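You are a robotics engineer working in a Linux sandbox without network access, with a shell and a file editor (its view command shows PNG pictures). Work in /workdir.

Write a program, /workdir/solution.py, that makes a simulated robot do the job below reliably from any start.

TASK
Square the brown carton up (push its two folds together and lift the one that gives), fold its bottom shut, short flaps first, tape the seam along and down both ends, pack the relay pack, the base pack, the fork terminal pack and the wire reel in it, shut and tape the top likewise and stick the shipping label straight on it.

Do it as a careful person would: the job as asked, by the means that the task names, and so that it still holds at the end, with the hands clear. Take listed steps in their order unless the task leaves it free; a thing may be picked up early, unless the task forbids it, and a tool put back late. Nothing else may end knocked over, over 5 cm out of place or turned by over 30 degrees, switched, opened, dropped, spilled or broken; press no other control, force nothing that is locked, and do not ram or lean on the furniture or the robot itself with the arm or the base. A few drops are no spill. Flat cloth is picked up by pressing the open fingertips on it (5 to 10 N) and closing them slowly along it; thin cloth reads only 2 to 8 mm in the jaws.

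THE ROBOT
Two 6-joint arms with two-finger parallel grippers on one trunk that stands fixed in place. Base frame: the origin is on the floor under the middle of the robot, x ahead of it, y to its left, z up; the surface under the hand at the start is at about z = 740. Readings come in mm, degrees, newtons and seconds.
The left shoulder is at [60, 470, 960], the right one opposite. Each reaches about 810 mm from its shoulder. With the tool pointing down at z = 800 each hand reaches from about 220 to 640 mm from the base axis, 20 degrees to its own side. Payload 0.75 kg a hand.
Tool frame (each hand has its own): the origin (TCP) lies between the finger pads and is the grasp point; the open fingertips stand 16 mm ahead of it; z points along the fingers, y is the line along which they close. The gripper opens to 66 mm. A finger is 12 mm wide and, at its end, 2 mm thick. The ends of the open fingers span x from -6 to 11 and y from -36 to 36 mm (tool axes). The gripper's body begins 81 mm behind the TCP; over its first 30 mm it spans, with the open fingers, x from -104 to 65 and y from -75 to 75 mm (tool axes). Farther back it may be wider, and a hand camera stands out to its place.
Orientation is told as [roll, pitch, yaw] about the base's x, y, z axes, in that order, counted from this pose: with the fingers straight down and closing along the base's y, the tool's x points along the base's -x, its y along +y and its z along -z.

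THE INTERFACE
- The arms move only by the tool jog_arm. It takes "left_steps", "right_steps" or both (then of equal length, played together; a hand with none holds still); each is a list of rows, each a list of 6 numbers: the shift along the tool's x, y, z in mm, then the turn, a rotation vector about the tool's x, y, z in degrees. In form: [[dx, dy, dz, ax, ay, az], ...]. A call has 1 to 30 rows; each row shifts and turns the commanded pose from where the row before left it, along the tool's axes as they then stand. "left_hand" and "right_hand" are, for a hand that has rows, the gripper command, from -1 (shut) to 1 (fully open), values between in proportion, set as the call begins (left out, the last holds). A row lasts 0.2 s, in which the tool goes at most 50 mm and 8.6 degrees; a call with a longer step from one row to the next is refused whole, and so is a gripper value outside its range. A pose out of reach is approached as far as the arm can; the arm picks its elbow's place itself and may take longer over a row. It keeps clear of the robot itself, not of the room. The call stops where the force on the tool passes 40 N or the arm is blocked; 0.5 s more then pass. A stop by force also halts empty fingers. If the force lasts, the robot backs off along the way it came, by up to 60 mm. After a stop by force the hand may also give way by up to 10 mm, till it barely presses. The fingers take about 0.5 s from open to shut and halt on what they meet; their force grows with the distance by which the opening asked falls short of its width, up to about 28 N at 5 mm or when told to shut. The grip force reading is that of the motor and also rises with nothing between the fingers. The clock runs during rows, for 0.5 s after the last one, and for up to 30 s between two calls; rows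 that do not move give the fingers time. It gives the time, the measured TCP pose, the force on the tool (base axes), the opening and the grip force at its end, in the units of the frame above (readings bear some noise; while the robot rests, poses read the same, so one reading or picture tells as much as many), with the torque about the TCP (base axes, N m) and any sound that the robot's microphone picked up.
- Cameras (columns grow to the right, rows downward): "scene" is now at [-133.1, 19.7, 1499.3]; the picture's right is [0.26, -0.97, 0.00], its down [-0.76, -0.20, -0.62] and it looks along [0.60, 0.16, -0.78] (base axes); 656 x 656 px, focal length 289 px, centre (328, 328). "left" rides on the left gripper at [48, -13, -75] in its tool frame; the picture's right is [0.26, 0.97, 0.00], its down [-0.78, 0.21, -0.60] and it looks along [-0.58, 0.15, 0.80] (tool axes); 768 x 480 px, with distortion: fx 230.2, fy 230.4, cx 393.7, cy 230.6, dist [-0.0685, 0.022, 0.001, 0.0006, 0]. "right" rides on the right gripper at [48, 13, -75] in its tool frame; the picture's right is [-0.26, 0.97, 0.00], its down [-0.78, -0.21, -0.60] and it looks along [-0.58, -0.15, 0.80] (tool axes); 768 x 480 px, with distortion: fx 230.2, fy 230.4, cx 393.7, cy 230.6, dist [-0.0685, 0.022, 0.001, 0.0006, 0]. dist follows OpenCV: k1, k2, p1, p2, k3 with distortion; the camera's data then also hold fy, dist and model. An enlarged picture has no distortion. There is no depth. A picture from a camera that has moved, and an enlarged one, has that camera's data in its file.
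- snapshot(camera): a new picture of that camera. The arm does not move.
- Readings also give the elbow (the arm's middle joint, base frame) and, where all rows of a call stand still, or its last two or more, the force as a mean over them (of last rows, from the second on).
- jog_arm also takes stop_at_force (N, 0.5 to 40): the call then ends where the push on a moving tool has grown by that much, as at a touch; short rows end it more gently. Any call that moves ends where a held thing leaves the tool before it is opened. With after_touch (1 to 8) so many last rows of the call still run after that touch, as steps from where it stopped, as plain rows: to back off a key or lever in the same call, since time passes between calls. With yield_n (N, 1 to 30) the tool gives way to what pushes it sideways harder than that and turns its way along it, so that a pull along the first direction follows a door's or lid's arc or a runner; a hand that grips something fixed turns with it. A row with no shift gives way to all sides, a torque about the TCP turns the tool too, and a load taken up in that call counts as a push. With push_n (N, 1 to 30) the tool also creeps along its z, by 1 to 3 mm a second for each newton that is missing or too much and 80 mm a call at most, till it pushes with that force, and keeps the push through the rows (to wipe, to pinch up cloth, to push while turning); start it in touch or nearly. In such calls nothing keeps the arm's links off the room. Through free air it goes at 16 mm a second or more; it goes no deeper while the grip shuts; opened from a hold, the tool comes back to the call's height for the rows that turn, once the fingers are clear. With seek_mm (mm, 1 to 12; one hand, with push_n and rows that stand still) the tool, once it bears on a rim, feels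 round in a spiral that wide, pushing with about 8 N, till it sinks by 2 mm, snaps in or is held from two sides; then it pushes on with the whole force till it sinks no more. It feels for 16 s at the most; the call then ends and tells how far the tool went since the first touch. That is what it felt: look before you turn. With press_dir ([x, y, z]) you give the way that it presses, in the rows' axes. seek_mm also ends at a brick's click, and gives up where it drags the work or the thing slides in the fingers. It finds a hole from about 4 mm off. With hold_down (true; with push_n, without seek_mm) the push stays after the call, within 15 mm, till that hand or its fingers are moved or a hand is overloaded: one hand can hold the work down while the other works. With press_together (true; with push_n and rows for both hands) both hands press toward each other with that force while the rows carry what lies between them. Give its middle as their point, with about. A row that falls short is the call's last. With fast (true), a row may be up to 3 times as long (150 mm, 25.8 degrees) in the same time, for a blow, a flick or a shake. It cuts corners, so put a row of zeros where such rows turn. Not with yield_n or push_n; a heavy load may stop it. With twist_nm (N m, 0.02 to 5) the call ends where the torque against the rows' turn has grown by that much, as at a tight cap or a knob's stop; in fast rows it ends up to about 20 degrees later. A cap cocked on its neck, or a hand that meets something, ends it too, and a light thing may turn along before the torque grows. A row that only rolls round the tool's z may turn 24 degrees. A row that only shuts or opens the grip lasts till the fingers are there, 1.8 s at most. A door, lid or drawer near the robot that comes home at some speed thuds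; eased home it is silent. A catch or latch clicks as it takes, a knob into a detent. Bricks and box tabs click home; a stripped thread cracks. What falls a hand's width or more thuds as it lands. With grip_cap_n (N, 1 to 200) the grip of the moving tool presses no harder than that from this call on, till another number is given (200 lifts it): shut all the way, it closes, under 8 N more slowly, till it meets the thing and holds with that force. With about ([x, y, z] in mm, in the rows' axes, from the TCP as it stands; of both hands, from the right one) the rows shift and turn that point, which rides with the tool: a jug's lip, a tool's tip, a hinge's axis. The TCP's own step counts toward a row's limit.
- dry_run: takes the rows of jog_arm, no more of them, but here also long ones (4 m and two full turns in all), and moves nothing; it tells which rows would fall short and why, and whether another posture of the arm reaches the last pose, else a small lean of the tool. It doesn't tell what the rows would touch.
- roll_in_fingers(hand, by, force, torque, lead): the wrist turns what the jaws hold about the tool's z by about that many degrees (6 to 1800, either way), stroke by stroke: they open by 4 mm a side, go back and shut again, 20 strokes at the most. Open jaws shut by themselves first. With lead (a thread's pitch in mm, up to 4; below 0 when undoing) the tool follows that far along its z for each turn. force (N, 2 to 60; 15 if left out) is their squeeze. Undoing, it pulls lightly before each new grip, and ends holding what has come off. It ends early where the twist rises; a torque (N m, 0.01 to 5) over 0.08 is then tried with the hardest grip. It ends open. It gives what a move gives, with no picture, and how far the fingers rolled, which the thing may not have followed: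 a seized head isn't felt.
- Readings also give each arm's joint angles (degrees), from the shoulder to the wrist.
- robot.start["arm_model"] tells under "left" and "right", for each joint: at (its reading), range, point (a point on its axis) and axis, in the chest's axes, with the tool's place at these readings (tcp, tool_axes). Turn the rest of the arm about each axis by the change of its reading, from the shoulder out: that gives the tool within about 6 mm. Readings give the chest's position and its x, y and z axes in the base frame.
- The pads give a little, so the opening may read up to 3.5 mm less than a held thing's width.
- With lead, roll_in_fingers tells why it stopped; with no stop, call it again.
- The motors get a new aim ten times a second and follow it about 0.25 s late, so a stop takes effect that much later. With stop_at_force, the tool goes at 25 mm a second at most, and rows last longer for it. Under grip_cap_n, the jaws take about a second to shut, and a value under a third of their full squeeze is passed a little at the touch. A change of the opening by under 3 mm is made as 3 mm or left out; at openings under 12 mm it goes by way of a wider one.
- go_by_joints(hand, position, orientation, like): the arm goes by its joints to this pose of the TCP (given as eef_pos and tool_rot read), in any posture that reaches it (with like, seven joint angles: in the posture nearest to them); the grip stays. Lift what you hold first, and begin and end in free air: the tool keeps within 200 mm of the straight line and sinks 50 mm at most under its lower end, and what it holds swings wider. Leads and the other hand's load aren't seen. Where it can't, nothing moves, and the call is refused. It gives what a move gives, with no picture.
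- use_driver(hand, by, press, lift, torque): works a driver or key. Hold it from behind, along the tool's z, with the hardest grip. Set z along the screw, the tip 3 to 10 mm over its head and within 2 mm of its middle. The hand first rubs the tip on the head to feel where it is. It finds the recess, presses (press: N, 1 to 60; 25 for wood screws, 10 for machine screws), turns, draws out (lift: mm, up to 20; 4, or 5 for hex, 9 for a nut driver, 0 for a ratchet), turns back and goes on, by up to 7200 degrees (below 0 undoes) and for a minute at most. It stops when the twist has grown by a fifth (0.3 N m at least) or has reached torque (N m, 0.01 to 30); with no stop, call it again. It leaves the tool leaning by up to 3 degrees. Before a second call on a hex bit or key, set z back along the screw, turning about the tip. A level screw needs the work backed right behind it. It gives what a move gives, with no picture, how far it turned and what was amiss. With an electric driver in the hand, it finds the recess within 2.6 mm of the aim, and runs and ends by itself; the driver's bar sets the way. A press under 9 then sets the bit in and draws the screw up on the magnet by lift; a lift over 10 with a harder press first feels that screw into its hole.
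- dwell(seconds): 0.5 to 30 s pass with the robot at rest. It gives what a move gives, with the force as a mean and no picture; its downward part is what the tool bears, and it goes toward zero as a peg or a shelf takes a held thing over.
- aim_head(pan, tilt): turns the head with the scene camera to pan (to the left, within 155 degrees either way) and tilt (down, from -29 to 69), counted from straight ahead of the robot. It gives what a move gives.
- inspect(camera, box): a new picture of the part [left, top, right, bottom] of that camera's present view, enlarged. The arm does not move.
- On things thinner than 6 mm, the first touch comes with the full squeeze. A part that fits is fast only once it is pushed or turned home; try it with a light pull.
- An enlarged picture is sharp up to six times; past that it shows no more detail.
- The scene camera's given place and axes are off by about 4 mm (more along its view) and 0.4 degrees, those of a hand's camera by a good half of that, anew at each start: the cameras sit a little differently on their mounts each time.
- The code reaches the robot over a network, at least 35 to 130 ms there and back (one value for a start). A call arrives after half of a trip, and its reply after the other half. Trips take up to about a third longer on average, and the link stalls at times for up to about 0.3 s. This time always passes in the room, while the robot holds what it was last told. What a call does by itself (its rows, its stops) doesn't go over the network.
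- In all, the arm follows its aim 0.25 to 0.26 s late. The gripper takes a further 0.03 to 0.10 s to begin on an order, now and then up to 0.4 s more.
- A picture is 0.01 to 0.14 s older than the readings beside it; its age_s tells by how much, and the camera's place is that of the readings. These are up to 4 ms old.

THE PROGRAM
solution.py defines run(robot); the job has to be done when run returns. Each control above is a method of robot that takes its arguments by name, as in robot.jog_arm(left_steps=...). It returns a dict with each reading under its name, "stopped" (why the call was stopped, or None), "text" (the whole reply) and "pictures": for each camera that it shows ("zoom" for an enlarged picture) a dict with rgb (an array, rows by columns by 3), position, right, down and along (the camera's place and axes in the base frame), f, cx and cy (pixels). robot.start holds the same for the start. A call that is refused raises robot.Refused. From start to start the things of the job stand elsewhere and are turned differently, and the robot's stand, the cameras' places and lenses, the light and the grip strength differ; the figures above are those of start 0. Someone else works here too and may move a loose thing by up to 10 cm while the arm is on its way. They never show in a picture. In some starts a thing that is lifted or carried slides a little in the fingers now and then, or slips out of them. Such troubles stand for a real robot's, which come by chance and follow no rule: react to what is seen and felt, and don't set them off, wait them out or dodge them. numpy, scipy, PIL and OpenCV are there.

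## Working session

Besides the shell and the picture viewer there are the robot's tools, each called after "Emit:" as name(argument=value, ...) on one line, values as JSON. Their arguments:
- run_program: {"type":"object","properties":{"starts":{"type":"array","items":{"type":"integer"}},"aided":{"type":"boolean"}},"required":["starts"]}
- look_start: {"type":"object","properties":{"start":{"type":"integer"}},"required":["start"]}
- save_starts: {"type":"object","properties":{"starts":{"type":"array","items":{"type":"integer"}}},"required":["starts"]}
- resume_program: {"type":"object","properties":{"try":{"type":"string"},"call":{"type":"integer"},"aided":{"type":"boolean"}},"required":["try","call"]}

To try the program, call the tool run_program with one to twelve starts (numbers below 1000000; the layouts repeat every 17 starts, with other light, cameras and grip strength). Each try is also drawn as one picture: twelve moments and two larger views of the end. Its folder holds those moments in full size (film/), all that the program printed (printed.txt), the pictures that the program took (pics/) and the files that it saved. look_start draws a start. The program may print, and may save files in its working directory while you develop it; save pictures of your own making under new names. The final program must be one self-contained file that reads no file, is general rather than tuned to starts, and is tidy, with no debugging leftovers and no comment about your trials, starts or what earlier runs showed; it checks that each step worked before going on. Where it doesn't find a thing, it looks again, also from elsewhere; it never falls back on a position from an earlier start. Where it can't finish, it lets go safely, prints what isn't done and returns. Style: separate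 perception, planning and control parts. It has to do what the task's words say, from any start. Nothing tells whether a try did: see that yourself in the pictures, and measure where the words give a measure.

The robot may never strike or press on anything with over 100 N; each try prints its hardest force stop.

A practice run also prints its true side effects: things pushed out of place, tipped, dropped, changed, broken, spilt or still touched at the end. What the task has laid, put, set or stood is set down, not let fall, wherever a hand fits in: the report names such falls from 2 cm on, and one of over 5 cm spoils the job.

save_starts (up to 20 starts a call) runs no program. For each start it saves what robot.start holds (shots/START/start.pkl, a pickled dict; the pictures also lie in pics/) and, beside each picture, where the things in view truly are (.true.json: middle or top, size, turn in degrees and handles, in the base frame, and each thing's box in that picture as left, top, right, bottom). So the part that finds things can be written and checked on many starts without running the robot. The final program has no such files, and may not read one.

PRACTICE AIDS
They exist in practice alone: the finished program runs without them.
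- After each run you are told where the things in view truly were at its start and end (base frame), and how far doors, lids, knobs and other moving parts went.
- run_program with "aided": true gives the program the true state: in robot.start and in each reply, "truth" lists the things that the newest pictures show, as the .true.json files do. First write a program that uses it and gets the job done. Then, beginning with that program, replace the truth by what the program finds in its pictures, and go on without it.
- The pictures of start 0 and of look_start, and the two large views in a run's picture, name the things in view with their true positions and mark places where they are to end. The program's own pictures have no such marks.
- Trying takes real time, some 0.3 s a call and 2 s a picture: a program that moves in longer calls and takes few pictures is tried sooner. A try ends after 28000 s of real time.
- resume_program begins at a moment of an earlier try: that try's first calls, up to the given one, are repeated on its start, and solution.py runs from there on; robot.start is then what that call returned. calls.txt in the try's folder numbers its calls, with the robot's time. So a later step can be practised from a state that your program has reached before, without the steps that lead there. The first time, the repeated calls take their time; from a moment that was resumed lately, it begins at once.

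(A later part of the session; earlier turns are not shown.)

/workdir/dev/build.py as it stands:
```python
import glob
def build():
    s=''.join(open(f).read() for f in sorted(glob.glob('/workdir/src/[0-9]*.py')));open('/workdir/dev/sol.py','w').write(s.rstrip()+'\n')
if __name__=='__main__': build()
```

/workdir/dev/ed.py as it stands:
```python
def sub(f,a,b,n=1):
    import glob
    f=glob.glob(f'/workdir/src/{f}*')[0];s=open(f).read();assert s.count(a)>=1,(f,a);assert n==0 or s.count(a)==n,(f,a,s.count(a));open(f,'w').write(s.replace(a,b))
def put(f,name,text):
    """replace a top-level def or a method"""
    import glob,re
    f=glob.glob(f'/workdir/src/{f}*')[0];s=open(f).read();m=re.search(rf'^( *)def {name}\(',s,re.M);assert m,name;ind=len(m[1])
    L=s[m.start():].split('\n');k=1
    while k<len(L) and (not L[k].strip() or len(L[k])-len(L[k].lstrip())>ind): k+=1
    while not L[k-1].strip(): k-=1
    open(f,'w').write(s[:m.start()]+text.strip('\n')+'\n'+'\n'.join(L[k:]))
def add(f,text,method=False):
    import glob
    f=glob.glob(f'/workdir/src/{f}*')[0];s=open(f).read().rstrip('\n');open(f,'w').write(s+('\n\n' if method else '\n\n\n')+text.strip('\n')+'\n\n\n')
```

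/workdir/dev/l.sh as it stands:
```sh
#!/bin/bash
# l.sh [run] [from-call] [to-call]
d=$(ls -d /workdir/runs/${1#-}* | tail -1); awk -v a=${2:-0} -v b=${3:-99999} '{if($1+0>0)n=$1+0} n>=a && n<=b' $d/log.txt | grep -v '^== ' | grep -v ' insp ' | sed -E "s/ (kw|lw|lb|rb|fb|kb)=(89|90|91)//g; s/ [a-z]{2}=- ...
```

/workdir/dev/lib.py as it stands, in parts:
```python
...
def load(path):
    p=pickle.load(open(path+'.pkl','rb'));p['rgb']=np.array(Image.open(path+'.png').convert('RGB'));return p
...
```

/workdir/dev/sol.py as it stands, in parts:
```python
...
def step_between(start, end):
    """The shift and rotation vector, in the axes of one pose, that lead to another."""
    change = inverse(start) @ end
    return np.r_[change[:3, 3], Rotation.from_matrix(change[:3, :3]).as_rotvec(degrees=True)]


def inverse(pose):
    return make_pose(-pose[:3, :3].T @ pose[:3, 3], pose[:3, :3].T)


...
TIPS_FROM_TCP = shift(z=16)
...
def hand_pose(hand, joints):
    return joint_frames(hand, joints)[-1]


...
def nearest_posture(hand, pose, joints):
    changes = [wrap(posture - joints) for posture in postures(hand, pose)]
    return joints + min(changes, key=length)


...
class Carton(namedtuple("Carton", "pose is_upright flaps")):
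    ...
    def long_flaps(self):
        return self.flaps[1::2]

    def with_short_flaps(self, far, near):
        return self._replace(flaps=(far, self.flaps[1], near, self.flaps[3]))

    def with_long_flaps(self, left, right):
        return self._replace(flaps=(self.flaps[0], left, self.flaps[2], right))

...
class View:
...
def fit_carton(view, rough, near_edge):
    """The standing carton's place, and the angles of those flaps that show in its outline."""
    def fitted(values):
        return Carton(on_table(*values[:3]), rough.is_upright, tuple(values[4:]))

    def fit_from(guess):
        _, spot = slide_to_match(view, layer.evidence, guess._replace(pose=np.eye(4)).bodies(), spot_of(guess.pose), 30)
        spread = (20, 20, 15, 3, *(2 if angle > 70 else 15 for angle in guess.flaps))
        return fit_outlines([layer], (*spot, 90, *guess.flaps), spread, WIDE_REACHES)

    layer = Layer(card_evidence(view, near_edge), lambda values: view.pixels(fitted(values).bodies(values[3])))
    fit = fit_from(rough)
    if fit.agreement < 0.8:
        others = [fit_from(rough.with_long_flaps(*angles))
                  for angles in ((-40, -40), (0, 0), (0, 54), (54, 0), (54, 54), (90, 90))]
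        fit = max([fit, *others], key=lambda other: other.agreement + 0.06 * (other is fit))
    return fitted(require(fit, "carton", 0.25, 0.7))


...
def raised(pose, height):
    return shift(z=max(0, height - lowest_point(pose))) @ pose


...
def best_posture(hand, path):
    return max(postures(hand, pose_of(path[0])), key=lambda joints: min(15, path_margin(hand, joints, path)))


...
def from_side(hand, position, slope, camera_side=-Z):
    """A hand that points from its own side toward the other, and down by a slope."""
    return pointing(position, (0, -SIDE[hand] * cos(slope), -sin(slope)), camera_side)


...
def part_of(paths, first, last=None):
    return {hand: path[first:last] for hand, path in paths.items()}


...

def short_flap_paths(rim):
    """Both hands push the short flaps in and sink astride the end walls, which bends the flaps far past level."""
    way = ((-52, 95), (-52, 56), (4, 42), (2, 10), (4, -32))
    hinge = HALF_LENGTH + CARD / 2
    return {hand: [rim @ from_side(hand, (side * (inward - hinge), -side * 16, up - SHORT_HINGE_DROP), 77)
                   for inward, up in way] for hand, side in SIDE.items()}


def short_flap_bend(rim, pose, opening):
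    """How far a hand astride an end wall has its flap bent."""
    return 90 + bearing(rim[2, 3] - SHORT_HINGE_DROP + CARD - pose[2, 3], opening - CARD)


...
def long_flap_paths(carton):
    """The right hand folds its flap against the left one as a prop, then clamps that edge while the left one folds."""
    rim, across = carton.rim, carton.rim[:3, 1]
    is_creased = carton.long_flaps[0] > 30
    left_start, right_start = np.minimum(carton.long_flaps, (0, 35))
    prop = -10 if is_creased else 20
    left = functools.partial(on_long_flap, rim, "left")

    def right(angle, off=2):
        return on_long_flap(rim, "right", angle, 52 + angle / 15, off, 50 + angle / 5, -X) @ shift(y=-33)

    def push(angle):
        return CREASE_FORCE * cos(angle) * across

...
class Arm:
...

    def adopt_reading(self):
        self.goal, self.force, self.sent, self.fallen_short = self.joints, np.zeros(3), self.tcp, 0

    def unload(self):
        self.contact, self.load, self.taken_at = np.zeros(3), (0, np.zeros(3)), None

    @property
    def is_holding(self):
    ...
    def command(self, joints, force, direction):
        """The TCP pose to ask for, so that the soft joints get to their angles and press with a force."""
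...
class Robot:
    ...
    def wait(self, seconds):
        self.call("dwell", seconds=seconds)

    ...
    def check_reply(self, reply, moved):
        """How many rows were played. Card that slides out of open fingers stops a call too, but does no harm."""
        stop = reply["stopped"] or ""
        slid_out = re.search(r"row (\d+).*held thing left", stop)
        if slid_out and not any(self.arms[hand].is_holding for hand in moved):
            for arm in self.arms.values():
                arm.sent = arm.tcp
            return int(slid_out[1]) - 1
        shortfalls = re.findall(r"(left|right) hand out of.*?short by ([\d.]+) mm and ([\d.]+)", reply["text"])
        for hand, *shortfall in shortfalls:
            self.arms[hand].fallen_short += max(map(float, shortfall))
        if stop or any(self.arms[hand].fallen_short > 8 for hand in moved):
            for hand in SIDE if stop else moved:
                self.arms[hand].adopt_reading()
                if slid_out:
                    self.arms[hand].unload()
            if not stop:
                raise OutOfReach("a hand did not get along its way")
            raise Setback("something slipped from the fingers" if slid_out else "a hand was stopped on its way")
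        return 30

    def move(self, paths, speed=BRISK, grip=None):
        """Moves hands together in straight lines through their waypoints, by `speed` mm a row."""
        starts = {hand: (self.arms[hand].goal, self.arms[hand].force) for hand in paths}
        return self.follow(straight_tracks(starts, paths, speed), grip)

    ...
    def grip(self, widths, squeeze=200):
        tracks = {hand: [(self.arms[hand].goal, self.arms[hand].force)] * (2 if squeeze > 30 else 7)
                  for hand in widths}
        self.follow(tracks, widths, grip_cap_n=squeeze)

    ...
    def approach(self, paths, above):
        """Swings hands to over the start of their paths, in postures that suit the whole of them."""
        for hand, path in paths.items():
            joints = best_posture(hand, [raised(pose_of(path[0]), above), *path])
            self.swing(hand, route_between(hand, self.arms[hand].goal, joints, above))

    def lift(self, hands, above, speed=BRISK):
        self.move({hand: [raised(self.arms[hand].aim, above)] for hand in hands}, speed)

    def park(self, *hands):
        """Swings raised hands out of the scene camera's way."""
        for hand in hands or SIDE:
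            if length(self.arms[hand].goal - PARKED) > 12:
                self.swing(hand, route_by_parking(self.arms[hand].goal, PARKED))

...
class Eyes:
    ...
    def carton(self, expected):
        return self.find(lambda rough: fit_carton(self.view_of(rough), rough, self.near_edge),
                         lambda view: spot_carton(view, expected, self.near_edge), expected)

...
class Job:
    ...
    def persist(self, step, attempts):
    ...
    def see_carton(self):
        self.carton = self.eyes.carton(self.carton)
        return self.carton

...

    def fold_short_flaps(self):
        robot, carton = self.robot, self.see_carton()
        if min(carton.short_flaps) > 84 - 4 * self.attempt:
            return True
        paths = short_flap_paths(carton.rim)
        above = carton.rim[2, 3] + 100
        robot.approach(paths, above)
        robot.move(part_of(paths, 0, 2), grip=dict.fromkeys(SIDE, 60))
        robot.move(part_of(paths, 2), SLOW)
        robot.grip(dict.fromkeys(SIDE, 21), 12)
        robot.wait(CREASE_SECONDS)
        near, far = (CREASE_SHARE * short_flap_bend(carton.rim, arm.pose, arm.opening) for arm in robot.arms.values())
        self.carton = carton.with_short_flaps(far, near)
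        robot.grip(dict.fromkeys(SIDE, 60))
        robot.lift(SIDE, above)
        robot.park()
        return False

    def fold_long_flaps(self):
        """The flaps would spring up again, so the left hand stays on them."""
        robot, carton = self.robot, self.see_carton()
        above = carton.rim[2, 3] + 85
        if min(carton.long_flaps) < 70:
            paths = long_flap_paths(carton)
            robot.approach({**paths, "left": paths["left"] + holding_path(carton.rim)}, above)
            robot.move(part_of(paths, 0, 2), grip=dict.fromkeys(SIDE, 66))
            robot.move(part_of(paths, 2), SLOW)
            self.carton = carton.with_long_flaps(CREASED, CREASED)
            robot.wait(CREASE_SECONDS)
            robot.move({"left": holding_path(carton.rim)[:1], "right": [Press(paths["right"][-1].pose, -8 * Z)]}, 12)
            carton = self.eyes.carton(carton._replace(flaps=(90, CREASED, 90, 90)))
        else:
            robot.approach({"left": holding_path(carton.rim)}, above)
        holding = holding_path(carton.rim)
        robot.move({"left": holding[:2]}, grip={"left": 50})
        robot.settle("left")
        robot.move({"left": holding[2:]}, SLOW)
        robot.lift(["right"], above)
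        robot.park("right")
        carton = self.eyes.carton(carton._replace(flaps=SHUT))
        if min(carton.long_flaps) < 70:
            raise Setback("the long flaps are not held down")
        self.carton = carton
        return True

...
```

```bash
cd /workdir; bash dev/l.sh 118_start205 228 330 | grep -v take_gun | head -90; cat dev/m.py
```

```text
228 t497 jog_ carry_by_flaps:2132  l[302  33 221] o3 F[0 0 6] r[ 356 -142  221] o3 F[1 2 8] C[ 308 -132  866] y-16 t90
229 t498 jog_ carry_by_flaps:2132  l[302  33 221] o3 F[-2  7 -2] r[ 356 -142  221] o3 F[2 2 1] C[ 308 -131  866] y-16 t90
230 t499 dwel carry_by_flaps:2134  C[ 308 -131  866] y-16 t90
231 t501 jog_ carry_by_flaps:2135  l[302  33 221] o55 F[1 0 0] r[ 356 -143  221] o55 F[0 0 0] C[ 308 -131  866] y-16 t90
232 t503 jog_ carry_by_flaps:2136  l[302  30 275] o55 F[ 2 -8  1] r[ 356 -142  276] o55 F[4 3 1] C[ 308 -131  866] y-16 t90
233 t504 jog_ carry_by_flaps:2137  l[302  32 280] o55 F[ 2 -4  0] r[ 356 -143  278] o55 F[2 1 0] C[ 308 -131  866] y-16 t90
   fit carton [329.  -54.5 -16.3  89.9   1.2  -0.    0.8  12. ] 0.69 0.94
   fit carton [329.2 -54.6 -16.3  90.    1.4  -0.    0.8  15. ] 0.69 0.93
242 t520 jog_ fold_short_flaps:2164  l[169 -24 230] o60 F[ 0 -3  0] r[490 -86 229] o60 F[-6 -5 -3] C[ 308 -131  866] y-16 t90
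243 t525 jog_ fold_short_flaps:2165  l[221 -43 149] o60 F[0 1 2] r[437 -68 148] o60 F[-6 -5  1] C[ 308 -133  866] y-16 t90 kw=88 lb=128 lw=88 rb=124
244 t528 jog_ fold_short_flaps:2166  l[228 -42 150] o22 F[1 0 1] r[436 -64 149] o20 F[4 5 1] C[ 311 -131  867] y-16 t90 lb=144 rb=142 stopped in row 2 (right hand): the held thing left the t
245 t531 jog_ fold_short_flaps:2166  l[227 -43 153] o21 F[ 3 -3  0] r[436 -66 149] o21 F[ 0  1 -4] C[ 312 -133  867] y-17 t90 lb=142 rb=141
246 t549 dwel fold_short_flaps:2167  C[ 311 -132  868] y-16 t90 lb=136 rb=141
247 t551 jog_ fold_short_flaps:2170  l[224 -44 155] o60 F[-1  3  0] r[438 -66 152] o61 F[2 3 0] C[ 310 -132  866] y-16 t90 lb=118 rb=120
248 t554 jog_ fold_short_flaps:2171  l[223 -38 294] o60 F[-1  4 -2] r[434 -69 296] o60 F[-12 -10  -7] C[ 310 -132  866] y-17 t90 lb=82 rb=85
   fit carton [330.  -55.2 -16.6  89.4  86.7  -0.4  82.9  88. ] 0.78 1.00
   fit carton [330.  -55.2 -16.6  89.5  86.8  -0.4  82.9  88.7] 0.79 1.00
257 t568 jog_ fold_long_flaps:2182  l[362  48 204] o66 F[1 0 0] r[ 306 -142  214] o66 F[0 0 0] C[ 310 -132  866] y-17 t90 lb=82 rb=85
258 t575 jog_ fold_long_flaps:2183  l[350  -3 235] o66 F[-5 12  2] r[ 315 -104  164] o66 F[-2 -6  7] C[ 308 -135  866] y-17 t90 kb=19 lb=82 rb=85
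259 t578 jog_ fold_long_flaps:2183  l[331 -50 191] o66 F[-2  1  2] r[ 315 -104  165] o66 F[4 5 7] C[ 308 -136  866] y-18 t90 kb=84 kw=88 lw=88
260 t597 dwel fold_long_flaps:2185  C[ 308 -136  866] y-18 t90 kb=84 kw=88 lw=88
261 t600 jog_ fold_long_flaps:2186  l[317 -20 261] o66 F[ 6 -5  0] r[ 315 -105  165] o66 F[0 2 7] C[ 308 -136  866] y-18 t90 kb=49 lb=86 rb=88
   fit carton [332.3 -60.8 -17.6  88.8  90.   49.   90.   90. ] 0.62 0.97
263 t602 jog_ fold_long_flaps:2191  l[293 -19 254] o50 F[0 0 0] C[ 308 -136  866] y-18 t90 kb=49 lb=86 rb=88
264 t603 jog_ fold_long_flaps:2192  l[292 -18 254] o50 F[ 6 -4  0] C[ 308 -136  866] y-18 t90 kb=49 lb=86 rb=88
265 t607 jog_ fold_long_flaps:2193  l[281 -54 184] o50 F[-3  5 15] C[ 308 -138  866] y-18 t90 kw=88 lw=88
266 t610 jog_ fold_long_flaps:2194  r[ 315 -105  274] o66 F[-4 -3 -3] C[ 308 -138  866] y-18 t90 kw=88 lw=88
   fit carton [332.3 -62.5 -17.5  87.6  90.1  91.3  90.   88.3] 0.77 0.99
   fit tape gun [ 472.2 -500.4   13.2] 0.86 0.92
   fit tape gun [ 472.2 -500.2   13.2] 0.76 0.91
283 t645 jog_ show_gun:2257  r[ 299 -239  380] o22 F[ 1  0 -7] rol[  17 -199   20] q[ 39  52 114] TRUE[  25 -181   14] d1 lean-3/1 C[ 308 -139  866] y-18 t90 kw=88 lw=88
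284 t647 jog_ show_gun:2257  r[ 304 -242  384] o22 F[ 0  0 -6] rol[ -10 -186   25] q[ 42  51 123] TRUE[   0 -169   20] d1 lean-6/-8 C[ 308 -139  866] y-18 t90 kw=88 lw=88
   fit tape gun in the hand [9.8 0.4 1.6 3.9 5.3 1.2] 0.61 0.90
286 t649 jog_ show_gun:2257  r[ 303 -241  390] o22 F[ 0 -1 -5] rol[ -10 -186   23] q[ 38  60 125] TRUE[  -9 -182   27] d-0 lean-1/-9 C[ 308 -139  866] y-18 t90 kw=88 lw=88
   fit tape gun in the hand [ 0.6  0.8  0.  -0.   0.  -0.3] 0.61 0.90
288 t651 jog_ run_tape:2271  r[ 302 -234  438] o22 F[-3 -1 -8] rol[ -10 -186   70] q[ 41  74 120] TRUE[  -9 -180   75] d1 lean-2/1 C[ 308 -139  866] y-18 t90 kw=88 lw=88
289 t654 jog_ run_tape:2272  r[ 499 -104  415] o22 F[-4 -2 -7] rol[139  -1  48] q[ 38  71 127] TRUE[145 -51  64] d2 lean15/-3 C[ 308 -139  866] y-18 t90 kw=88 lw=88
290 t658 jog_ roll:2293  r[ 499 -104  327] o22 F[-3 -2 -6] rol[139  -1 -40] q[ 44  57 114] TRUE[144 -51 -24] d1 lean15/-3 C[ 308 -139  866] y-18 t90 kw=88 lw=88
291 t659 jog_ roll:2294  r[ 500 -103  324] o22 F[ 2  0 -2] rol[140  -2 -43] q[ 43  57 115] TRUE[146 -54 -26] d2 lean16/-3 C[ 308 -139  866] y-18 t90 kw=88 lw=88
292 t661 jog_ roll:2297  l[282 -55 184] o51 F[-2  2 12] r[477 -93 323] o23 F[10  1 -2] rol[107   0 -43] q[ 44  57 116] TRUE[128 -48 -31] d6 lean15/-3 C[ 308 -139  866] y-18 t90 kw=87 lw=87
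293 t664 jog_ roll:2299  r[455 -82 366] o24 F[ 3  0 -4] rol[80  4  0] q[ 41  61 123] TRUE[118 -41  10] d11 lean14/-3 C[ 307 -139  866] y-18 t90 kw=87 lw=87
294 t668 jog_ roll:2301  l[282 -55 184] o50 F[-1  0 12] r[ 490 -101  405] o22 F[-2 -3 -6] rol[130  -3  38] q[ 37  68 126] TRUE[131 -24  45] d-0 lean6/-1 C[ 307 -139  866] y-18 t90 kw=87 lw=8
295 t670 jog_ show_gun:2257  r[481 -87 417] o22 F[-10  -4 -11] rol[120   1  49] q[ 42  81 122] TRUE[126 -20  58] d0 lean7/11 C[ 307 -139  866] y-18 t90 kw=87 lw=87
   fit tape gun in the hand [-2.1  1.4  2.4 -2.9 -8.  -0.2] 0.83 0.95
297 t676 jog_ run_tape:2276  r[299 -13 347] o22 F[ 0 -6 -7] rol[102  23  46] q[104 -35  19] TRUE[103   0  51] d-1 lean3/-6 C[ 307 -139  866] y-18 t90 kw=87 lw=87
298 t678 jog_ roll:2293  r[299 -13 348] o22 F[-1 -5 -7] rol[102  24  47] q[104 -35  19] TRUE[102   0  50] d-1 lean3/-6 C[ 307 -139  866] y-18 t90 kw=87 lw=87
299 t679 jog_ roll:2294  r[299 -13 346] o22 F[ 1  0 -4] rol[99 24 42] q[104 -35  21] TRUE[99  0 46] d-1 lean3/-6 C[ 307 -139  866] y-18 t90 kw=87 lw=87
300 t680 jog_ roll:2294  r[299 -14 344] o22 F[ 1  0 -3] rol[100  21  41] q[105 -35  20] TRUE[99 -4 44] d-1 lean4/-7 C[ 307 -139  866] y-18 t90 kw=87 lw=87
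301 t683 jog_ roll:2297  l[281 -55 184] o49 F[ 0  0 13] r[293  -8 315] o22 F[1 6 1] rol[87 28  5] q[ 97 -33  31] TRUE[91 -1 16] d2 lean3/-8 C[ 308 -139  866] y-18 t90 kw=87 lw=87
302 t686 jog_ roll:2299  r[268  -3 306] o22 F[ 2  0 -3] rol[60 19 -5] q[ 99 -39  33] TRUE[ 66 -14   9] d3 lean4/-11 C[ 308 -138  866] y-18 t90 kw=87 lw=87 rb=94
SETBACK no tape was laid on the seam
303 t687 jog_ back_off:1954  r[265   3 333] o22 F[ 0  0 -8] rol[63 27 31] q[102 -40  25] TRUE[64 -7 39] d0 lean4/-9 C[ 308 -138  866] y-18 t90 kw=87 lw=87 rb=94
304 t693 jog_ back_off:1954  r[ 418 -528  199] o22 F[-4  1 -6] rol[ 382 -358  -70] q[  3  61 -27] TRUE[ 387 -335  -78] d-1 lean55/30 C[ 312 -147  866] y-21 t90 fb=-41 kw=92 lw=92
305 t695 jog_ back_off:1954  r[ 421 -528  121] o22 F[ 0  0 -3] rol[ 385 -357 -146] q[  4  46 -29] TRUE[ 392 -333 -154] d-1 lean56/29 C[ 312 -147  866] y-21 t90 fb=-41 kw=92 lw=92
306 t699 jog_ back_off:1954  r[ 423 -529   14] o22 F[ 0  0 -2] rol[ 388 -358 -251] q[  7  26 -32] TRUE[ 418 -316 -161] d3 lean80/7 C[ 312 -147  866] y-21 t90 fb=-41 kw=92 lw=92
307 t701 jog_ back_off:1954  r[ 423 -529   13] o22 F[0 1 6] C[ 312 -147  866] y-21 t90 fb=-41 kw=92 lw=92
308 t703 jog_ back_off:1954  r[ 423 -529   13] o56 F[0 0 0] C[ 312 -147  866] y-21 t90 fb=-41 kw=92 lw=92
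309 t705 jog_ back_off:1954  r[ 411 -531   54] o56 F[0 0 0] C[ 312 -147  866] y-21 t90 fb=-41 kw=92 lw=92
310 t706 jog_ back_off:1954  l[282 -55 185] o65 F[-1  0 10] C[ 311 -144  867] y-20 t90 fb=-41 kw=92 lw=92
311 t710 jog_ back_off:1954  l[284 -36 311] o66 F[ 0  0 -1] C[ 308 -131  866] y-21 t90 fb=-41 kb=53 kw=92 lw=92 rb=86
314 t715 jog_ back_off:1954  r[ 413 -531   54] o66 F[1 0 0] C[ 308 -131  866] y-21 t90 fb=-41
315 t719 jog_ back_off:1954  r[ 407 -534  280] o66 F[ 0  0 -1] C[ 308 -131  866] y-21 t90 fb=-41
   fit carton [331.4 -55.7 -21.2  91.7  90.1  53.4  90.  -40.3] 0.91 1.00
   fit carton [331.4 -55.8 -21.2  91.7  90.1  53.3  90.  -40.3] 0.90 1.00
322 t730 jog_ fold_long_flaps:2182  l[371  44 177] o66 F[ 1  0 -1] r[ 278 -192  177] o66 F[-2  0  2] C[ 308 -131  866] y-21 t90 fb=-41 kb=53 kw=92 lw=92 rb=86
323 t737 jog_ fold_long_flaps:2183  l[366  41 199] o66 F[ 0  0 -5] r[ 314 -105  162] o66 F[-2 -5  4] C[ 310 -129  866] y-21 t90 kb=53 kt=3
324 t739 jog_ fold_long_flaps:2183  l[369  39 237] o66 F[ 0  0 -2] r[ 314 -105  161] o66 F[2 4 5] C[ 310 -129  866] y-21 t90 kb=53
325 t758 dwel fold_long_flaps:2185  C[ 310 -129  866] y-21 t90 kb=53
326 t760 jog_ fold_long_flaps:2186  l[325 -18 263] o66 F[1 0 0] r[ 314 -105  162] o66 F[1 0 4] C[ 310 -129  866] y-21 t90 kb=53
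   fit carton [334.8 -53.9 -21.2  90.8  90.   52.9  90.   90. ] 0.64 1.00
328 t762 jog_ fold_long_flaps:2191  l[297 -10 254] o50 F[ 2 -3 -1] C[ 310 -129  866] y-21 t90 kb=53
329 t766 jog_ fold_long_flaps:2193  l[281 -44 186] o50 F[-2  4 14] C[ 309 -130  866] y-21 t90
330 t769 jog_ fold_long_flaps:2194  r[ 316 -101  275] o66 F[1 3 0] C[ 309 -130  866] y-21 t90
import sys,glob,os
from PIL import Image,ImageDraw
# usage: m.py run cols width pattern...
run=sorted(glob.glob(f'/workdir/runs/{sys.argv[1]}*'))[-1] if sys.argv[1]!='-' else sorted(glob.glob('/workdir/runs/*'))[-1]
cols=int(sys.argv[2]);w=int(sys.argv[3])
fs=[f for p in sys.argv[4:] for f in sorted(glob.glob(f'{run}/{p}.png'))]
ims=[Image.open(f).convert('RGB') for f in fs];ims=[i.resize((w,int(i.height*w/i.width)),Image.LANCZOS) for i in ims]
rows=[ims[i:i+cols] for i in range(0,len(ims),cols)];H=[max(i.height for i in r) for r in rows]
W=Image.new('RGB',(cols*w,sum(H)));d=ImageDraw.Draw(W)
for k,(f,i) in enumerate(zip(fs,ims)):
    xy=((k%cols)*w,sum(H[:k//cols]));W.paste(i,xy);d.text((xy[0]+3,xy[1]+2),os.path.basename(f)[:-4],fill=(255,255,0),stroke_width=1,stroke_fill=(0,0,0))
W.save('/workdir/v/a.png');print(run,W.size)
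```

```bash
cd /workdir; cat > dev/sf.py <<'E'
import sys,glob,re
for p in sys.argv[1:]:
  for f in sorted(glob.glob(f'/workdir/runs/{p}*/log.txt')):
    L=[l for l in open(f) if 'fold_short_flaps' in l and (' jog_ ' in l or ' dwel ' in l)];o=[]
    g=lambda l:[re.search(rf' {k}[bt]=(\d+)',l.replace(' lb=9',' lb=9')) for k in 'lr']
    for i,l in enumerate(L):
        if ' dwel ' in l and i+2<len(L):
            e='b' if re.search(r' [lr]b=1[1-9]\d',l) else 't'
            a=lambda l:'/'.join(m[1] if (m:=re.search(rf' {k}{e}=(-?\d+)',l)) else '?' for k in 'lr')
            z=re.findall(r'\[ *-?\d+ +-?\d+ +(-?\d+)\] o(\d+)',L[i-1])
            o.append(f"{e} z{'/'.join(x[0] for x in z)} o{'/'.join(x[1] for x in z)} {a(L[i-1])}>{a(l)} rest {a(L[i+2])}")
    print(f.split('/')[-2],' | '.join(o))
E
python3 dev/sf.py 119 118 102 103
```

```text
119_start205 b z146/144 o21/22 148/147>148/147 rest 90/89 | t z74/72 o22/26 138/144>139/142 rest 84/86
119_start220 b z150/148 o21/22 146/148>146/148 rest 96/97 | t z74/72 o22/28 139/146>139/146 rest 84/89
119_start228 b z150/148 o21/21 147/150>147/150 rest 89/91 | t z73/72 o21/29 139/148>139/146 rest 84/89
119_start229 b z149/146 o22/21 144/146>144/146 rest 88/88 | t z78/73 o21/24 139/139>139/135 rest 84/80
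119_start230 b z154/146 o22/22 137/150>137/150 rest 83/91 | t z75/74 o21/28 139/145>139/142 rest 84/87
119_start231 b z148/146 o21/22 146/149>147/149 rest 89/90 | t z73/73 o21/28 139/146>139/146 rest 84/89
119_start232 b z148/144 o22/21 146/149>146/149 rest 89/91 | t z75/73 o21/28 139/146>139/146 rest 84/89
119_start233 b z149/147 o20/21 148/146>148/146 rest 90/89 | t z75/72 o21/26 139/146>139/144 rest 84/88
119_start234 b z149/149 o21/20 146/152>147/152 rest 89/92 | t z77/73 o20/29 138/145>138/143 rest 84/87
119_start235 b z148/146 o21/20 147/148>147/149 rest 89/90 | t z74/73 o21/26 139/146>139/146 rest 84/89
119_start236 b z150/148 o21/22 144/146>144/146 rest 87/83 | t z75/75 o22/26 139/144>139/141 rest 84/85
119_start237 b z149/146 o20/22 150/149>150/150 rest 88/91 | t z73/73 o22/28 139/146>139/147 rest 84/89
118_start205 b z153/149 o21/21 142/141>136/141 rest 82/85 | t z73/71 o22/25 139/146>139/147 rest 84/89
118_start206 b z149/148 o20/22 150/146>150/147 rest 91/89 | t z75/71 o22/28 139/145>139/145 rest 84/88
118_start213 b z149/148 o22/20 145/152>145/152 rest 88/93 | t z74/70 o21/31 139/145>139/146 rest 84/88
118_start214 b z152/149 o21/21 142/148>142/148 rest 83/90 | t z73/72 o22/28 139/145>139/146 rest 84/89
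118_start215 b z150/145 o20/21 150/148>150/148 rest 91/90 | t z74/72 o22/27 139/147>139/147 rest 84/90
118_start216 b z149/147 o21/21 148/147>148/147 rest 90/90 | t z73/73 o21/25 139/148>139/148 rest 84/90
118_start217 b z152/148 o21/22 144/145>139/144 rest 83/87 | t z75/74 o21/25 139/145>139/145 rest 84/88
118_start218 b z149/146 o21/21 146/147>146/148 rest 89/90 | t z74/73 o21/26 138/147>139/145 rest 84/89
118_start219 b z148/146 o21/21 147/148>147/149 rest 90/90 | t z77/72 o21/27 139/144>139/142 rest 84/82
118_start220 b z149/146 o21/21 145/149>145/150 rest 88/91 | t z73/74 o21/27 139/148>139/145 rest 84/89
118_start227 b z148/148 o21/21 147/148>147/148 rest 89/90 | t z72/72 o22/28 139/147>139/147 rest 84/89
102_start104 b z150/149 o22/22 146/146>146/146 rest 84/88 | t z72/72 o22/28 139/148>139/149 rest 84/90
102_start105 b z146/146 o22/22 148/150>148/150 rest 90/92 | t z75/73 o21/30 139/145>139/144 rest 84/83
102_start107 b z147/148 o21/21 147/143>147/143 rest 89/87 | t z73/72 o21/26 139/147>139/144 rest 84/88
102_start108 
102_start109 b z148/147 o22/22 146/147>146/147 rest 88/89 | t z73/73 o20/27 139/148>139/146 rest 84/88
102_start110 b z146/146 o22/22 144/144>145/145 rest 88/88
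102_start111 
102_start112 b z149/150 o22/22 144/149>138/142 rest 84/86 | t z75/73 o23/29 139/142>139/143 rest 84/87
102_start115 b z148/147 o22/22 146/146>146/146 rest 88/89 | t z73/72 o22/28 139/146>139/146 rest 84/89
102_start117 b z149/146 o22/22 143/147>143/147 rest 82/89 | t z75/74 o22/24 139/144>139/141 rest 84/85
102_start118 b z151/148 o22/20 144/148>144/149 rest 82/90 | t z75/70 o22/29 139/144>139/141 rest 84/85
102_start123 b z149/148 o22/21 144/146>144/146 rest 87/89
103_start108 b z148/147 o21/22 148/147>148/147 rest 90/89 | t z73/72 o22/27 139/146>139/147 rest 84/89
103_start110 b z149/147 o22/22 142/144>143/145 rest 87/88
103_start111 b z148/147 o21/21 148/153>148/153 rest 90/93
103_start122 
103_start123 b z149/149 o21/22 146/145>146/145 rest 89/88 | t z74/73 o22/26 139/144>139/145 rest 84/88
103_start124 b z147/148 o22/22 144/143>145/143 rest 88/87 | t z73/73 o21/24 139/144>139/142 rest 84/87
103_start130 b z147/146 o22/22 147/145>147/145 rest 89/88
103_start131 
103_start133 b z150/146 o22/22 143/146>143/147 rest 87/89 | t z74/73 o22/26 139/145>139/145 rest 84/88
103_start135 b z148/145 o22/22 146/149>146/149 rest 89/90 | t z74/70 o21/30 139/147>139/147 rest 84/89
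103_start136 b z145/147 o21/21 148/148>148/148 rest 90/90
103_start137 b z146/145 o21/21 147/146>147/146 rest 89/89 | t z74/71 o21/26 139/144>139/144 rest 84/88
```

```bash
cd /workdir; python3 - <<'E'
import glob,re
for f in sorted(glob.glob('/workdir/runs/11[89]*/log.txt')):
    L=[l for l in open(f) if 'fold_short_flaps' in l and (' jog_ ' in l or ' dwel ' in l)];o=''
    for l in L:
        z=re.findall(r'\[ *-?\d+ +-?\d+ +(-?\d+)\] o(\d+)',l)
        if not z: o+=' W';continue
        if int(z[0][0])>200 or 155<int(z[0][0])<160 and int(z[0][1])==60 and not o.endswith('W'): 
            if not o.endswith('|'): o+=' |'
            continue
        m=re.search(r'row (\d+) \((\w)',l)
        o+=' '+'/'.join(x[0] for x in z)+(f'[{m[2]}{m[1]}]' if m else '')
    print(f.split('/')[-2][3:],o)
E
grep -h "held thing left" runs/119_start229/log.txt | cut -c1-420 | head -3; grep -n "^48[5-8] " runs/119_start229/calls.txt | cut -c1-600
```

```text
_start205  | 149/148 150/149[r2] 153/149 W 155/152 | 73/72 73/71 W 73/71 |
_start206  | 146/148 146/147[l2] 149/148 W 152/152 | 154/158 74/72 75/71 W 74/71 |
_start213  | 148/146 148/147[r1] 149/148 W 153/152 | 74/73 74/70 W 73/71 |
_start214  | 147/147 147/147[l2] 149/149[r5] 152/149[l2] 152/149 W 153/154 | 73/73 73/72 W 72/72 |
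_start215  | 148/145 146/144[l1] 150/145 W 154/149 | 74/73 74/72 W 75/72 |
_start216  | 149/146 149/145[l1] 149/147 W 153/152 | 74/73 73/73 W 72/73 |
_start217  | 149/148 148/146[l2] 152/148 W 155/152 | 75/74 75/74 W 75/73 |
_start218  | 149/146 148/146[r2] 149/146 W 154/151 | 74/74 74/73[l2] 74/73 W 77/75 |
_start219  | 148/146 148/146 W 148/146 | 155/156 74/73 75/72[l3] 77/72 W 78/75 |
_start220  | 149/146 149/146 W 150/146 | 72/74 72/74[l4] 73/74 W 76/77 |
_start227  | 148/147 148/147[r2] 148/148 W 153/152 | 73/73 72/72 W 73/72 |
_start205  | 146/146 146/144 W 146/144 | 155/157 73/73 74/72[l5] 74/72 W 77/76 |
_start220  | 149/147 148/148[l3] 150/148 W 154/152 | 73/72 74/72 W 73/72 |
_start228  | 148/148 148/147[r2] 150/148[l8] 150/148 W 154/152 | 155/156 73/73 72/72[l2] 73/72 W 76/74 |
_start229  | 150/148 149/146 W 149/146 | 76/74 76/73[l3] 78/73 W 81/76 |
_start230  | 154/147 154/146 W 154/146 | 74/73 74/72[l3] 75/74 W 78/81 |
_start231  | 148/148 148/146 W 148/147 | 74/73 73/73 W 73/73 |
_start232  | 149/146 148/144 W 147/145 | 75/73 75/73 W 75/72 |
_start233  | 149/148 148/146[l1] 148/147[r2] 149/147 W 151/152 | 76/73 75/72[l7] 75/72 W 78/75 |
_start234  | 149/147 149/145[r1] 149/149 W 153/152 | 155/157 74/72 75/71[l2] 77/73 W 79/76 |
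_start235  | 148/147 148/145[r1] 148/146 W 152/151 | 155/155 75/73 74/73 W 74/73 |
_start236  | 150/146 150/146[r2] 150/148 W 154/152 | 75/75 74/74[l4] 75/75 W 78/78 |
_start237  | 147/147 147/146[l3] 149/146 W 154/152 | 74/73 73/73 W 73/73 |
400 t927 jog_ pack:2359  l[401 228 125] o31 F[-3  2 -1] fb=90 ft=-41 kb=90 kt=-42 kw=88 lb=90 lw=88 stopped in row 7 (left hand): the held thing left the tool; the commanded pose is now the measured one
486 t1109 jog_ fold_short_flaps:2172  l[264 -54  76] o21 F[1 0 0] r[ 463 -108   73] o24 F[-3 -2 -1] C[ 332 -161  792] y155 t90 kb=90 kt=-41 kw=88 lb=90 lt=139 lw=88 rb=90 rt=142 stopped in row 3 (left hand): the held thing left the tool; the commanded pose is now the measured one
485:485 1103.8 s jog_arm
486:486 1108.7 s jog_arm
487:487 1111.2 s jog_arm
488:488 1129.8 s dwell
```

```bash
cd /workdir; python3 - <<'E'
import glob,re,numpy as np,collections
S=collections.defaultdict(list)
for f in sorted(glob.glob('/workdir/runs/11[89]*/log.txt')+glob.glob('/workdir/runs/10[23]*/log.txt')):
    L=[l for l in open(f) if 'fold_short_flaps' in l and (' jog_ ' in l or ' dwel ' in l)];st=''
    for i,l in enumerate(L):
        m=re.search(r'row (\d+) \((\w)',l)
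        if m: st+=m[2]
        if ' dwel ' in l and i+2<len(L):
            z=[int(x[0]) for x in re.findall(r'\[ *-?\d+ +-?\d+ +(-?\d+)\] o(\d+)',L[i+2])]
            S[(z[0]>250,st)].append(z);st=''
for k in sorted(S): print(k,len(S[k]),np.mean(S[k],0).round(1),np.std(S[k],0).round(1))
E
grep -h "held thing left" runs/11[89]*/log.txt | awk '{print $4}' | cut -d: -f1 | sort | uniq -c; sed -n 1,142p src/40_planning.py
```

```text
(False, '') 21 [205.2 204.6] [1.3 1.2]
(False, 'l') 16 [217.  217.8] [1.  1.6]
(True, '') 17 [281.4 279.5] [1.9 1.2]
(True, 'l') 10 [293.4 294.1] [1.6 2.3]
(True, 'lr') 1 [293. 293.] [0. 0.]
(True, 'lrl') 1 [292. 295.] [0. 0.]
(True, 'r') 13 [293.2 293.7] [1.4 2.7]
(True, 'rl') 1 [292. 293.] [0. 0.]
      4 bend_past_square
     30 fold_short_flaps
      5 make_room
      4 pack
      1 run_tape
# ----------------------------------------------------------------------------------------------
# Planning: motion
# ----------------------------------------------------------------------------------------------

Press = namedtuple("Press", "pose force")


def pose_of(waypoint):
    return waypoint.pose if isinstance(waypoint, Press) else waypoint


def force_of(waypoint):
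    return np.asarray(waypoint.force, float) if isinstance(waypoint, Press) else np.zeros(3)


def lowest_point(pose):
    return place(pose, HAND_BODY)[:, 2].min()


def raised(pose, height):
    return shift(z=max(0, height - lowest_point(pose))) @ pose


def corrected(paths, errors):
    """Paths that allow for how much too high each hand was felt to read."""
    return {hand: [Press(shift(z=errors[hand]) @ pose_of(waypoint), force_of(waypoint)) for waypoint in path]
            for hand, path in paths.items()}


def rows_needed(start, end, speed, turn):
    step = step_between(start, end)
    return max(1, math.ceil(length(step[:3]) / speed), math.ceil(length(step[3:]) / turn))


def padded(paths):
    most = max(map(len, paths.values()))
    return {hand: list(path) + [path[-1]] * (most - len(path)) for hand, path in paths.items()}


def smoothed(tracks):
    """Splits rows in which a joint goes far, eases into the end and drops the starting point."""
    result = {hand: [] for hand in tracks}
    count = max(map(len, tracks.values()))
    for row in range(1, count):
        widest = max(np.abs(track[row][0] - track[row - 1][0]).max() for track in tracks.values())
        shares = np.linspace(0, 1, math.ceil(widest / 12 + 1e-6) + 1)
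        if row == count - 1:
            shares = np.insert(shares, -1, 1 - 0.3 * shares[1])
        for hand, track in tracks.items():
            result[hand] += [tuple(before + (after - before) * share
                                   for before, after in zip(track[row - 1], track[row])) for share in shares[1:]]
    return result


def straight_tracks(starts, paths, speed):
    """Joint angles and forces, row by row, that take hands straight from waypoint to waypoint."""
    tracks = {hand: [start] for hand, start in starts.items()}
    for waypoints in zip(*padded(paths).values()):
        legs = {hand: (hand_pose(hand, tracks[hand][-1][0]), within_reach(hand, pose_of(waypoint)))
                for hand, waypoint in zip(paths, waypoints)}
        forces = {hand: (tracks[hand][-1][1], force_of(waypoint)) for hand, waypoint in zip(paths, waypoints)}
        rows = max(*(rows_needed(*leg, speed, min(7, 2 + speed / 3)) for leg in legs.values()),
                   *(math.ceil(length(after - before) / 3) for before, after in forces.values()))
        for hand, share in itertools.product(paths, np.arange(1, rows + 1) / rows):
            joints = nearest_posture(hand, blend(*legs[hand], share), tracks[hand][-1][0])
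            if joint_margin(joints) < min(5, joint_margin(starts[hand][0])):
                raise Setback(f"a joint of the {hand} arm would reach its end")
            tracks[hand].append((joints, forces[hand][0] * (1 - share) + forces[hand][1] * share))
    return smoothed(tracks)


def sweeping_track(hand, start, end, point):
    """The wrist's joints turn evenly, also through the stretched wrist, while a point of the hand goes straight."""
    ends = [place(hand_pose(hand, joints), point) for joints in (start, end)]
    rows = math.ceil(max(np.abs(end - start).max() / 5, length(ends[1] - ends[0]) / 25)) + 2
    track = []
    for joints, wanted in zip(np.linspace(start, end, rows), np.linspace(*ends, rows)):
        for _ in range(8):
            levers, miss = lever_arms(hand, joints, point)[:3], wanted - place(hand_pose(hand, joints), point)
            joints[:3] += np.degrees(np.linalg.solve(levers @ levers.T + 0.002 * np.eye(3), levers @ miss / 1000))
        track.append((joints, np.zeros(3)))
    return smoothed({hand: track})


def split_long_rows(paths):
    """Divides rows that are longer than the robot allows, for all hands alike."""
    result = {hand: path[:1] for hand, path in paths.items()}
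    for row in range(1, max(map(len, paths.values()))):
        parts = max(rows_needed(path[row - 1], path[row], 49, 8.5) for path in paths.values())
        for hand, path in paths.items():
            result[hand] += [blend(path[row - 1], path[row], (part + 1) / parts) for part in range(parts)]
    return result


def path_margin(hand, joints, path):
    """How near the joints come to their ends on a path that is begun in a posture."""
    margin = joint_margin(joints)
    for start, end in itertools.pairwise(map(pose_of, path)):
        rows = rows_needed(start, end, 30, 10)
        for row in range(rows):
            joints = nearest_posture(hand, blend(start, end, (row + 1) / rows), joints)
            margin = min(margin, joint_margin(joints))
    return margin


def best_posture(hand, path):
    return max(postures(hand, pose_of(path[0])), key=lambda joints: min(15, path_margin(hand, joints, path)))


def route_by_parking(start, end):
    """A route that turns the wrist only in the parked place."""
    route = [start, np.r_[PARKED[:3], start[3:]], np.r_[PARKED[:3], end[3:]], end]
    return [joints for before, joints in itertools.pairwise(route) if length(joints - before) > 0.1]


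def route_between(hand, start, end, above):
    """A route in the joints that keeps the hand up."""
    heights = [lowest_point(hand_pose(hand, joints)) for joints in np.linspace(start, end, 16)]
    if min(heights) > min(above, heights[0], heights[-1]) - 10 and start[4] * end[4] > 0 and abs(end - start)[3] < 130:
        return [end]
    return route_by_parking(start, end)


def viewing_postures(hand, mount, target, count):
    """Postures, as unlike each other as may be, in which a hand's camera sees a point past the fingers."""
    sight = mount[:3, :3] @ (0, -sin(20), cos(20))
    eye = inverse(pointing(mount[:3, 3], sight, X))
    options = []
    for x, y, z, roll in itertools.product((220, 330, 440), (20, 170, 320), (1000, 1130), range(0, 360, 30)):
        position = np.array([x, y * SIDE[hand], z])
        pose = pointing(position, target - position, -X) @ rz(roll) @ eye
        body = place(pose, HAND_BODY)
        if 10 < spare_reach(hand, pose) < 300 and body[:, 2].min() > 900 and body[:, 0].max() < 540:
            options += [joints for joints in postures(hand, pose)
                        if joint_margin(joints) > 15 and abs(joints[4]) > 20 and 290 < length(target - position) < 620]
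    chosen = [min(options, key=lambda joints: length(joints - PARKED))]
    weights = np.array([3, 2, 2, 1, 1, 1])
    while len(chosen) < count:
        chosen.append(max(options, key=lambda joints: min(length((joints - other) * weights) for other in chosen)))
    return sorted(chosen, key=lambda joints: (joints[4] < 0, joints[3]))
```

```bash
cd /workdir/dev; cat d.py; python3 - <<'E'
from d import *
import glob
for run,n in (('119_start229',480),('119_start231',None)):
    if n is None: continue
    job,*_=pickle.load(open(f'/workdir/runs/{run}/ck_{n}.pkl','rb'))
    P=short_flap_paths(job.carton.rim)
    for h,a in job.robot.arms.items():
        q=best_posture(h,[raised(P[h][0],900),*P[h]]);q=nearest_posture(h,P[h][-1],q)
        c=a.command(q,np.zeros(3),0);t=hand_pose(h,q-a.offset)@inverse(TIPS_FROM_TCP)
        print(h,q,(c-t)[:3,3],step_between(t,c)[3:],P[h][-1][:3,3])
E
cd ..; grep -h -B3 -A6 "bend_past_square.*held thing left" runs/119*/log.txt | grep -v "insp\|fit" | cut -c1-200 | head -40
```

```text
import sys,pickle,glob;sys.path.insert(0,'/workdir/dev')
import build;build.build()
from sol import *
import sol
from PIL import Image,ImageDraw
np.set_printoptions(precision=2,suppress=True,linewidth=170)
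def loadD(pat='06[02]*'): return {f.split('/')[-2]:pickle.load(open(f,'rb')) for f in sorted(glob.glob(f'/workdir/runs/{pat}/D.pkl'))}
def mont(ims,cols,w,out='/workdir/v/a.png'):
    ims=[Image.fromarray(np.clip(i,0,255).astype(np.uint8)).convert('RGB') for i in ims];ims=[i.resize((w,int(i.height*w/i.width)),Image.LANCZOS) for i in ims]
    rows=[ims[i:i+cols] for i in range(0,len(ims),cols)];H=[max(i.height for i in r) for r in rows]
    W=Image.new('RGB',(cols*w,sum(H)))
    for k,i in enumerate(ims): W.paste(i,((k%cols)*w,sum(H[:k//cols])))
    W.save(out)
import os,json
if os.path.exists('/workdir/v/a.png'): os.remove('/workdir/v/a.png')
def shot_truth(s):
    T={}
    for f in glob.glob(f'/workdir/shots/{s}/pics/*.true.json'):
        tr=json.load(open(f));T.update({t['name']:t for t in (tr if isinstance(tr,list) else tr['things'])})
    return T
def true_flat(T):
    t=T['brown carton inside'];return on_table(*t['top'][:2],t['yaw']+90)@shift(44.5)
def overlay(view,polys,col=(0,255,0),im=None):
    im=np.ascontiguousarray(view.rgb).copy() if im is None else im
    o=trace(polys,im.shape[:2],4)
    for p in outline_points(o,polys): cv2.circle(im,(int(p[0]*16),int(p[1]*16)),10,col,-1,cv2.LINE_AA,4)
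    return im
def ev_im(e): return np.repeat(((e+1)*127)[...,None],3,2)
def fixcast(D,name=None):
    c=D['wide'].table_colour()
    for k,v in D.items():
        if isinstance(v,View): v.cast=c
    for h in SIDE:
        c=np.median([v.table_colour() for q,v in D[h]],0)
        for q,v in D[h]: v.cast=c
def loadv(run,n):
    f=glob.glob(f'/workdir/runs/{run}*/v/{n:04d}.pkl')[0];p,cam,cast,T,J=pickle.load(open(f,'rb'));p['rgb']=np.array(Image.open(f[:-3]+'png'))
    if cast is not None and np.ndim(cast)==1:
        r=os.path.dirname(f)
        if r not in CASTS:
            g=sorted(glob.glob(r+'/*.pkl'))[0];q,c0,*_=pickle.load(open(g,'rb'));q['rgb']=np.array(Image.open(g[:-3]+'png'));CASTS[r]=View(q,c0).table_colours()
        cast=np.array([cast*(1 if os.environ.get('OLD') or cam[2,3]<1300 else CASTS[r][0]/CASTS[r][1]),cast])
    return View(p,cam,cast),T,J
CASTS={}

def judged(view,ev,polys):
    im=np.ascontiguousarray(view.rgb).copy();o=trace(polys,ev.shape);P=outline_points(o,polys);a=profiles(ev,o,P,6);i,u=a[:,:3].mean(1),a[:,-3:].mean(1)
    for p,ii,uu in zip(P,i,u): cv2.circle(im,(int(p[0]),int(p[1])),2,(0,255,0) if ii>.4 and uu<-.4 else (255,0,0) if ii<-.4 or uu>.5 else (0,120,255),-1)
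    return im

def fits(run,what):
    """(view number, values, seen, agreement, stage) of logged fits"""
    import re
    o=[];n=None;st=0
    for l in open(glob.glob(f'/workdir/runs/{run}*/log.txt')[0]):
        m=re.match(r'(\d+) t\d+ insp',l)
        if m: n=int(m[1])
        m=re.match(r'== checkpoint \d+ (\d+)',l)
        if m: st=int(m[1])
        m=re.match(rf'   fit {what} \[(.*)\] (\S+) (\S+)',l)
        if m: o.append((n,np.array(m[1].split(),float),float(m[2]),float(m[3]),st))
    return o
def chroma(v):
    red, green, blue = np.moveaxis(np.float32((cv2.GaussianBlur(v.rgb, (0, 0), 0.8) + 3.0) / v.cast), -1, 0)
    return np.maximum.reduce([red,green,blue]),np.log(red/green),np.log(blue/green)
left [ 65.3   43.44  69.97  11.65  58.69 -55.44] [ 2.43 -5.43 16.34] [-1.38 -1.3   0.38] [258.51 -50.68 807.4 ]
right [ 39.    38.07  80.13   7.27  50.27 -29.73] [ 4.66  3.93 14.91] [ 0.79 -1.69 -0.09] [ 466.49 -113.85  807.4 ]
195 t375 jog_ bend_past_square:2106  l[332 246 195] o50 F[-3  0 -2] C[329  -8 742] y-92 t0 kw=91 lw=91
196 t379 jog_ bend_past_square:2107  r[331 -18 106] o26 F[2 3 0] C[330 -17 742] y-92 t0 kw=135 lw=135 stopped in row 13 (right hand): the held thing left the tool; the commanded pose is now the measur
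197 t380 jog_ bend_past_square:2107  r[335 -12 108] o26 F[1 0 0] C[334 -11 742] y-91 t0 kw=135 lw=135
198 t399 dwel bend_past_square:2108  C[334 -10 742] y-91 t0 kw=135 lw=135
199 t406 jog_ bend_past_square:2109  r[ 328 -219  206] o26 F[ 6  3 -2] C[334  10 742] y-92 t0 kw=92 lw=92
200 t407 jog_ bend_past_square:2109  r[ 327 -235  216] o26 F[ 4  0 -2] C[334  10 742] y-92 t0 kw=92 lw=92
== checkpoint 200 3
```

```bash
cd /workdir/dev; python3 - <<'E'
from ed import *
sub('50_control','''    def adopt_reading(self):
        self.goal, self.force, self.sent, self.fallen_short = self.joints, np.zeros(3), self.tcp, 0
''','''    def adopt_reading(self):
        self.goal, self.force, self.sent, self.fallen_short = self.joints, np.zeros(3), self.stopped_command(), 0

    def stopped_command(self):
        """A stop leaves the arm where it is, with a command that still makes up for its sag."""
        return self.command(self.joints - self.trim, np.zeros(3), 0)
''')
sub('50_control','''                arm.sent = arm.tcp
''','''                arm.sent = arm.stopped_command()
''')
put('44_carton','short_flap_paths','''
def short_flap_paths(rim):
    """Both hands push the short flaps in and sink astride the end walls, which bends the flaps far past level."""
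    way = ((-52, 95, 0), (-52, 56, 0), (4, 42, 0), (2, 10, 0), (4, -32, 4))
    hinge = HALF_LENGTH + CARD / 2
    return {hand: [Press(rim @ from_side(hand, (side * (inward - hinge), -side * 16, up - SHORT_HINGE_DROP), 77),
                         -push * Z) for inward, up, push in way] for hand, side in SIDE.items()}
''')
sub('44_carton','''    left_start, right_start = np.minimum(carton.long_flaps, (0, 35))
''','''    left_start, right_start = np.minimum(carton.long_flaps, (0, 35 * is_creased))
''')
sub('35_finding','''    if fit.agreement < 0.8:
        others = [fit_from(rough.with_long_flaps(*angles))
                  for angles in ((-40, -40), (0, 0), (0, 54), (54, 0), (54, 54), (90, 90))]
''','''    if fit.agreement < (0.9 if min(rough.long_flaps) > 70 else 0.8):
        others = [fit_from(rough.with_long_flaps(*angles))
                  for angles in ((-40, -40), (0, 0), (0, 54), (54, 0), (54, 54), (90, 90))]
''')
put('60_job','fold_short_flaps','''
    def fold_short_flaps(self):
        if min(self.see_carton().short_flaps) > 84 - 4 * self.attempt:
            return True
        self.bend_short_flaps()
        return False

    def bend_short_flaps(self):
        robot, carton = self.robot, self.carton
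        paths = short_flap_paths(carton.rim)
        above = carton.rim[2, 3] + 100
        robot.approach(paths, above)
        robot.move(part_of(paths, 0, 2), grip=dict.fromkeys(SIDE, 60))
        robot.move(part_of(paths, 2), SLOW)
        robot.grip(dict.fromkeys(SIDE, 21), 12)
        robot.wait(CREASE_SECONDS)
        near, far = (CREASE_SHARE * short_flap_bend(carton.rim, arm.pose, arm.opening) for arm in robot.arms.values())
        self.carton = carton.with_short_flaps(far, near)
        robot.grip(dict.fromkeys(SIDE, 60))
        robot.lift(SIDE, above)
        robot.park()
''')
sub('60_job','''        """The flaps would spring up again, so the left hand stays on them."""
        robot, carton = self.robot, self.see_carton()
''','''        """The flaps would spring up again, so the left hand stays on them. A raised short flap can jam them."""
        if self.attempt and self.see_carton().long_flaps[0] < 30:
            self.persist(self.place_for_sealing, 5)
            self.bend_short_flaps()
        robot, carton = self.robot, self.see_carton()
''')
E
python3 - <<'E'
import pickle,numpy as np
D=pickle.load(open('/tmp/cf.pkl','rb'))
# false 'open' rate under the new rule, for truly shut flaps
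bad=0;n=0
for run,k,step,where,T,v,o in D:
    if min(T)>85:
        n+=1;c=[(o[0][3]+.06,o[0])]+[(o[j][3],o[j]) for j in (1,4,6)] if o[0][3]<.9 else [(1,o[0])]
        b=max(c)[1]
        if min(b[:2])<70: bad+=1;print(run,k,where,np.round(b,2),np.round(o[0],2))
print(n,bad)
E
```

```text
145 0
```

```bash
cd /workdir; python3 dev/build.py; python3 dev/lint.py; cd dev; time python3 fake.py 8 14 2>&1 | tail -5
```

```text
2430 lines
8 18.roll:2329r clr=8
14 18.roll:2329r clr=8
real	0m22.694s
user	0m43.023s
sys	0m1.346s
```

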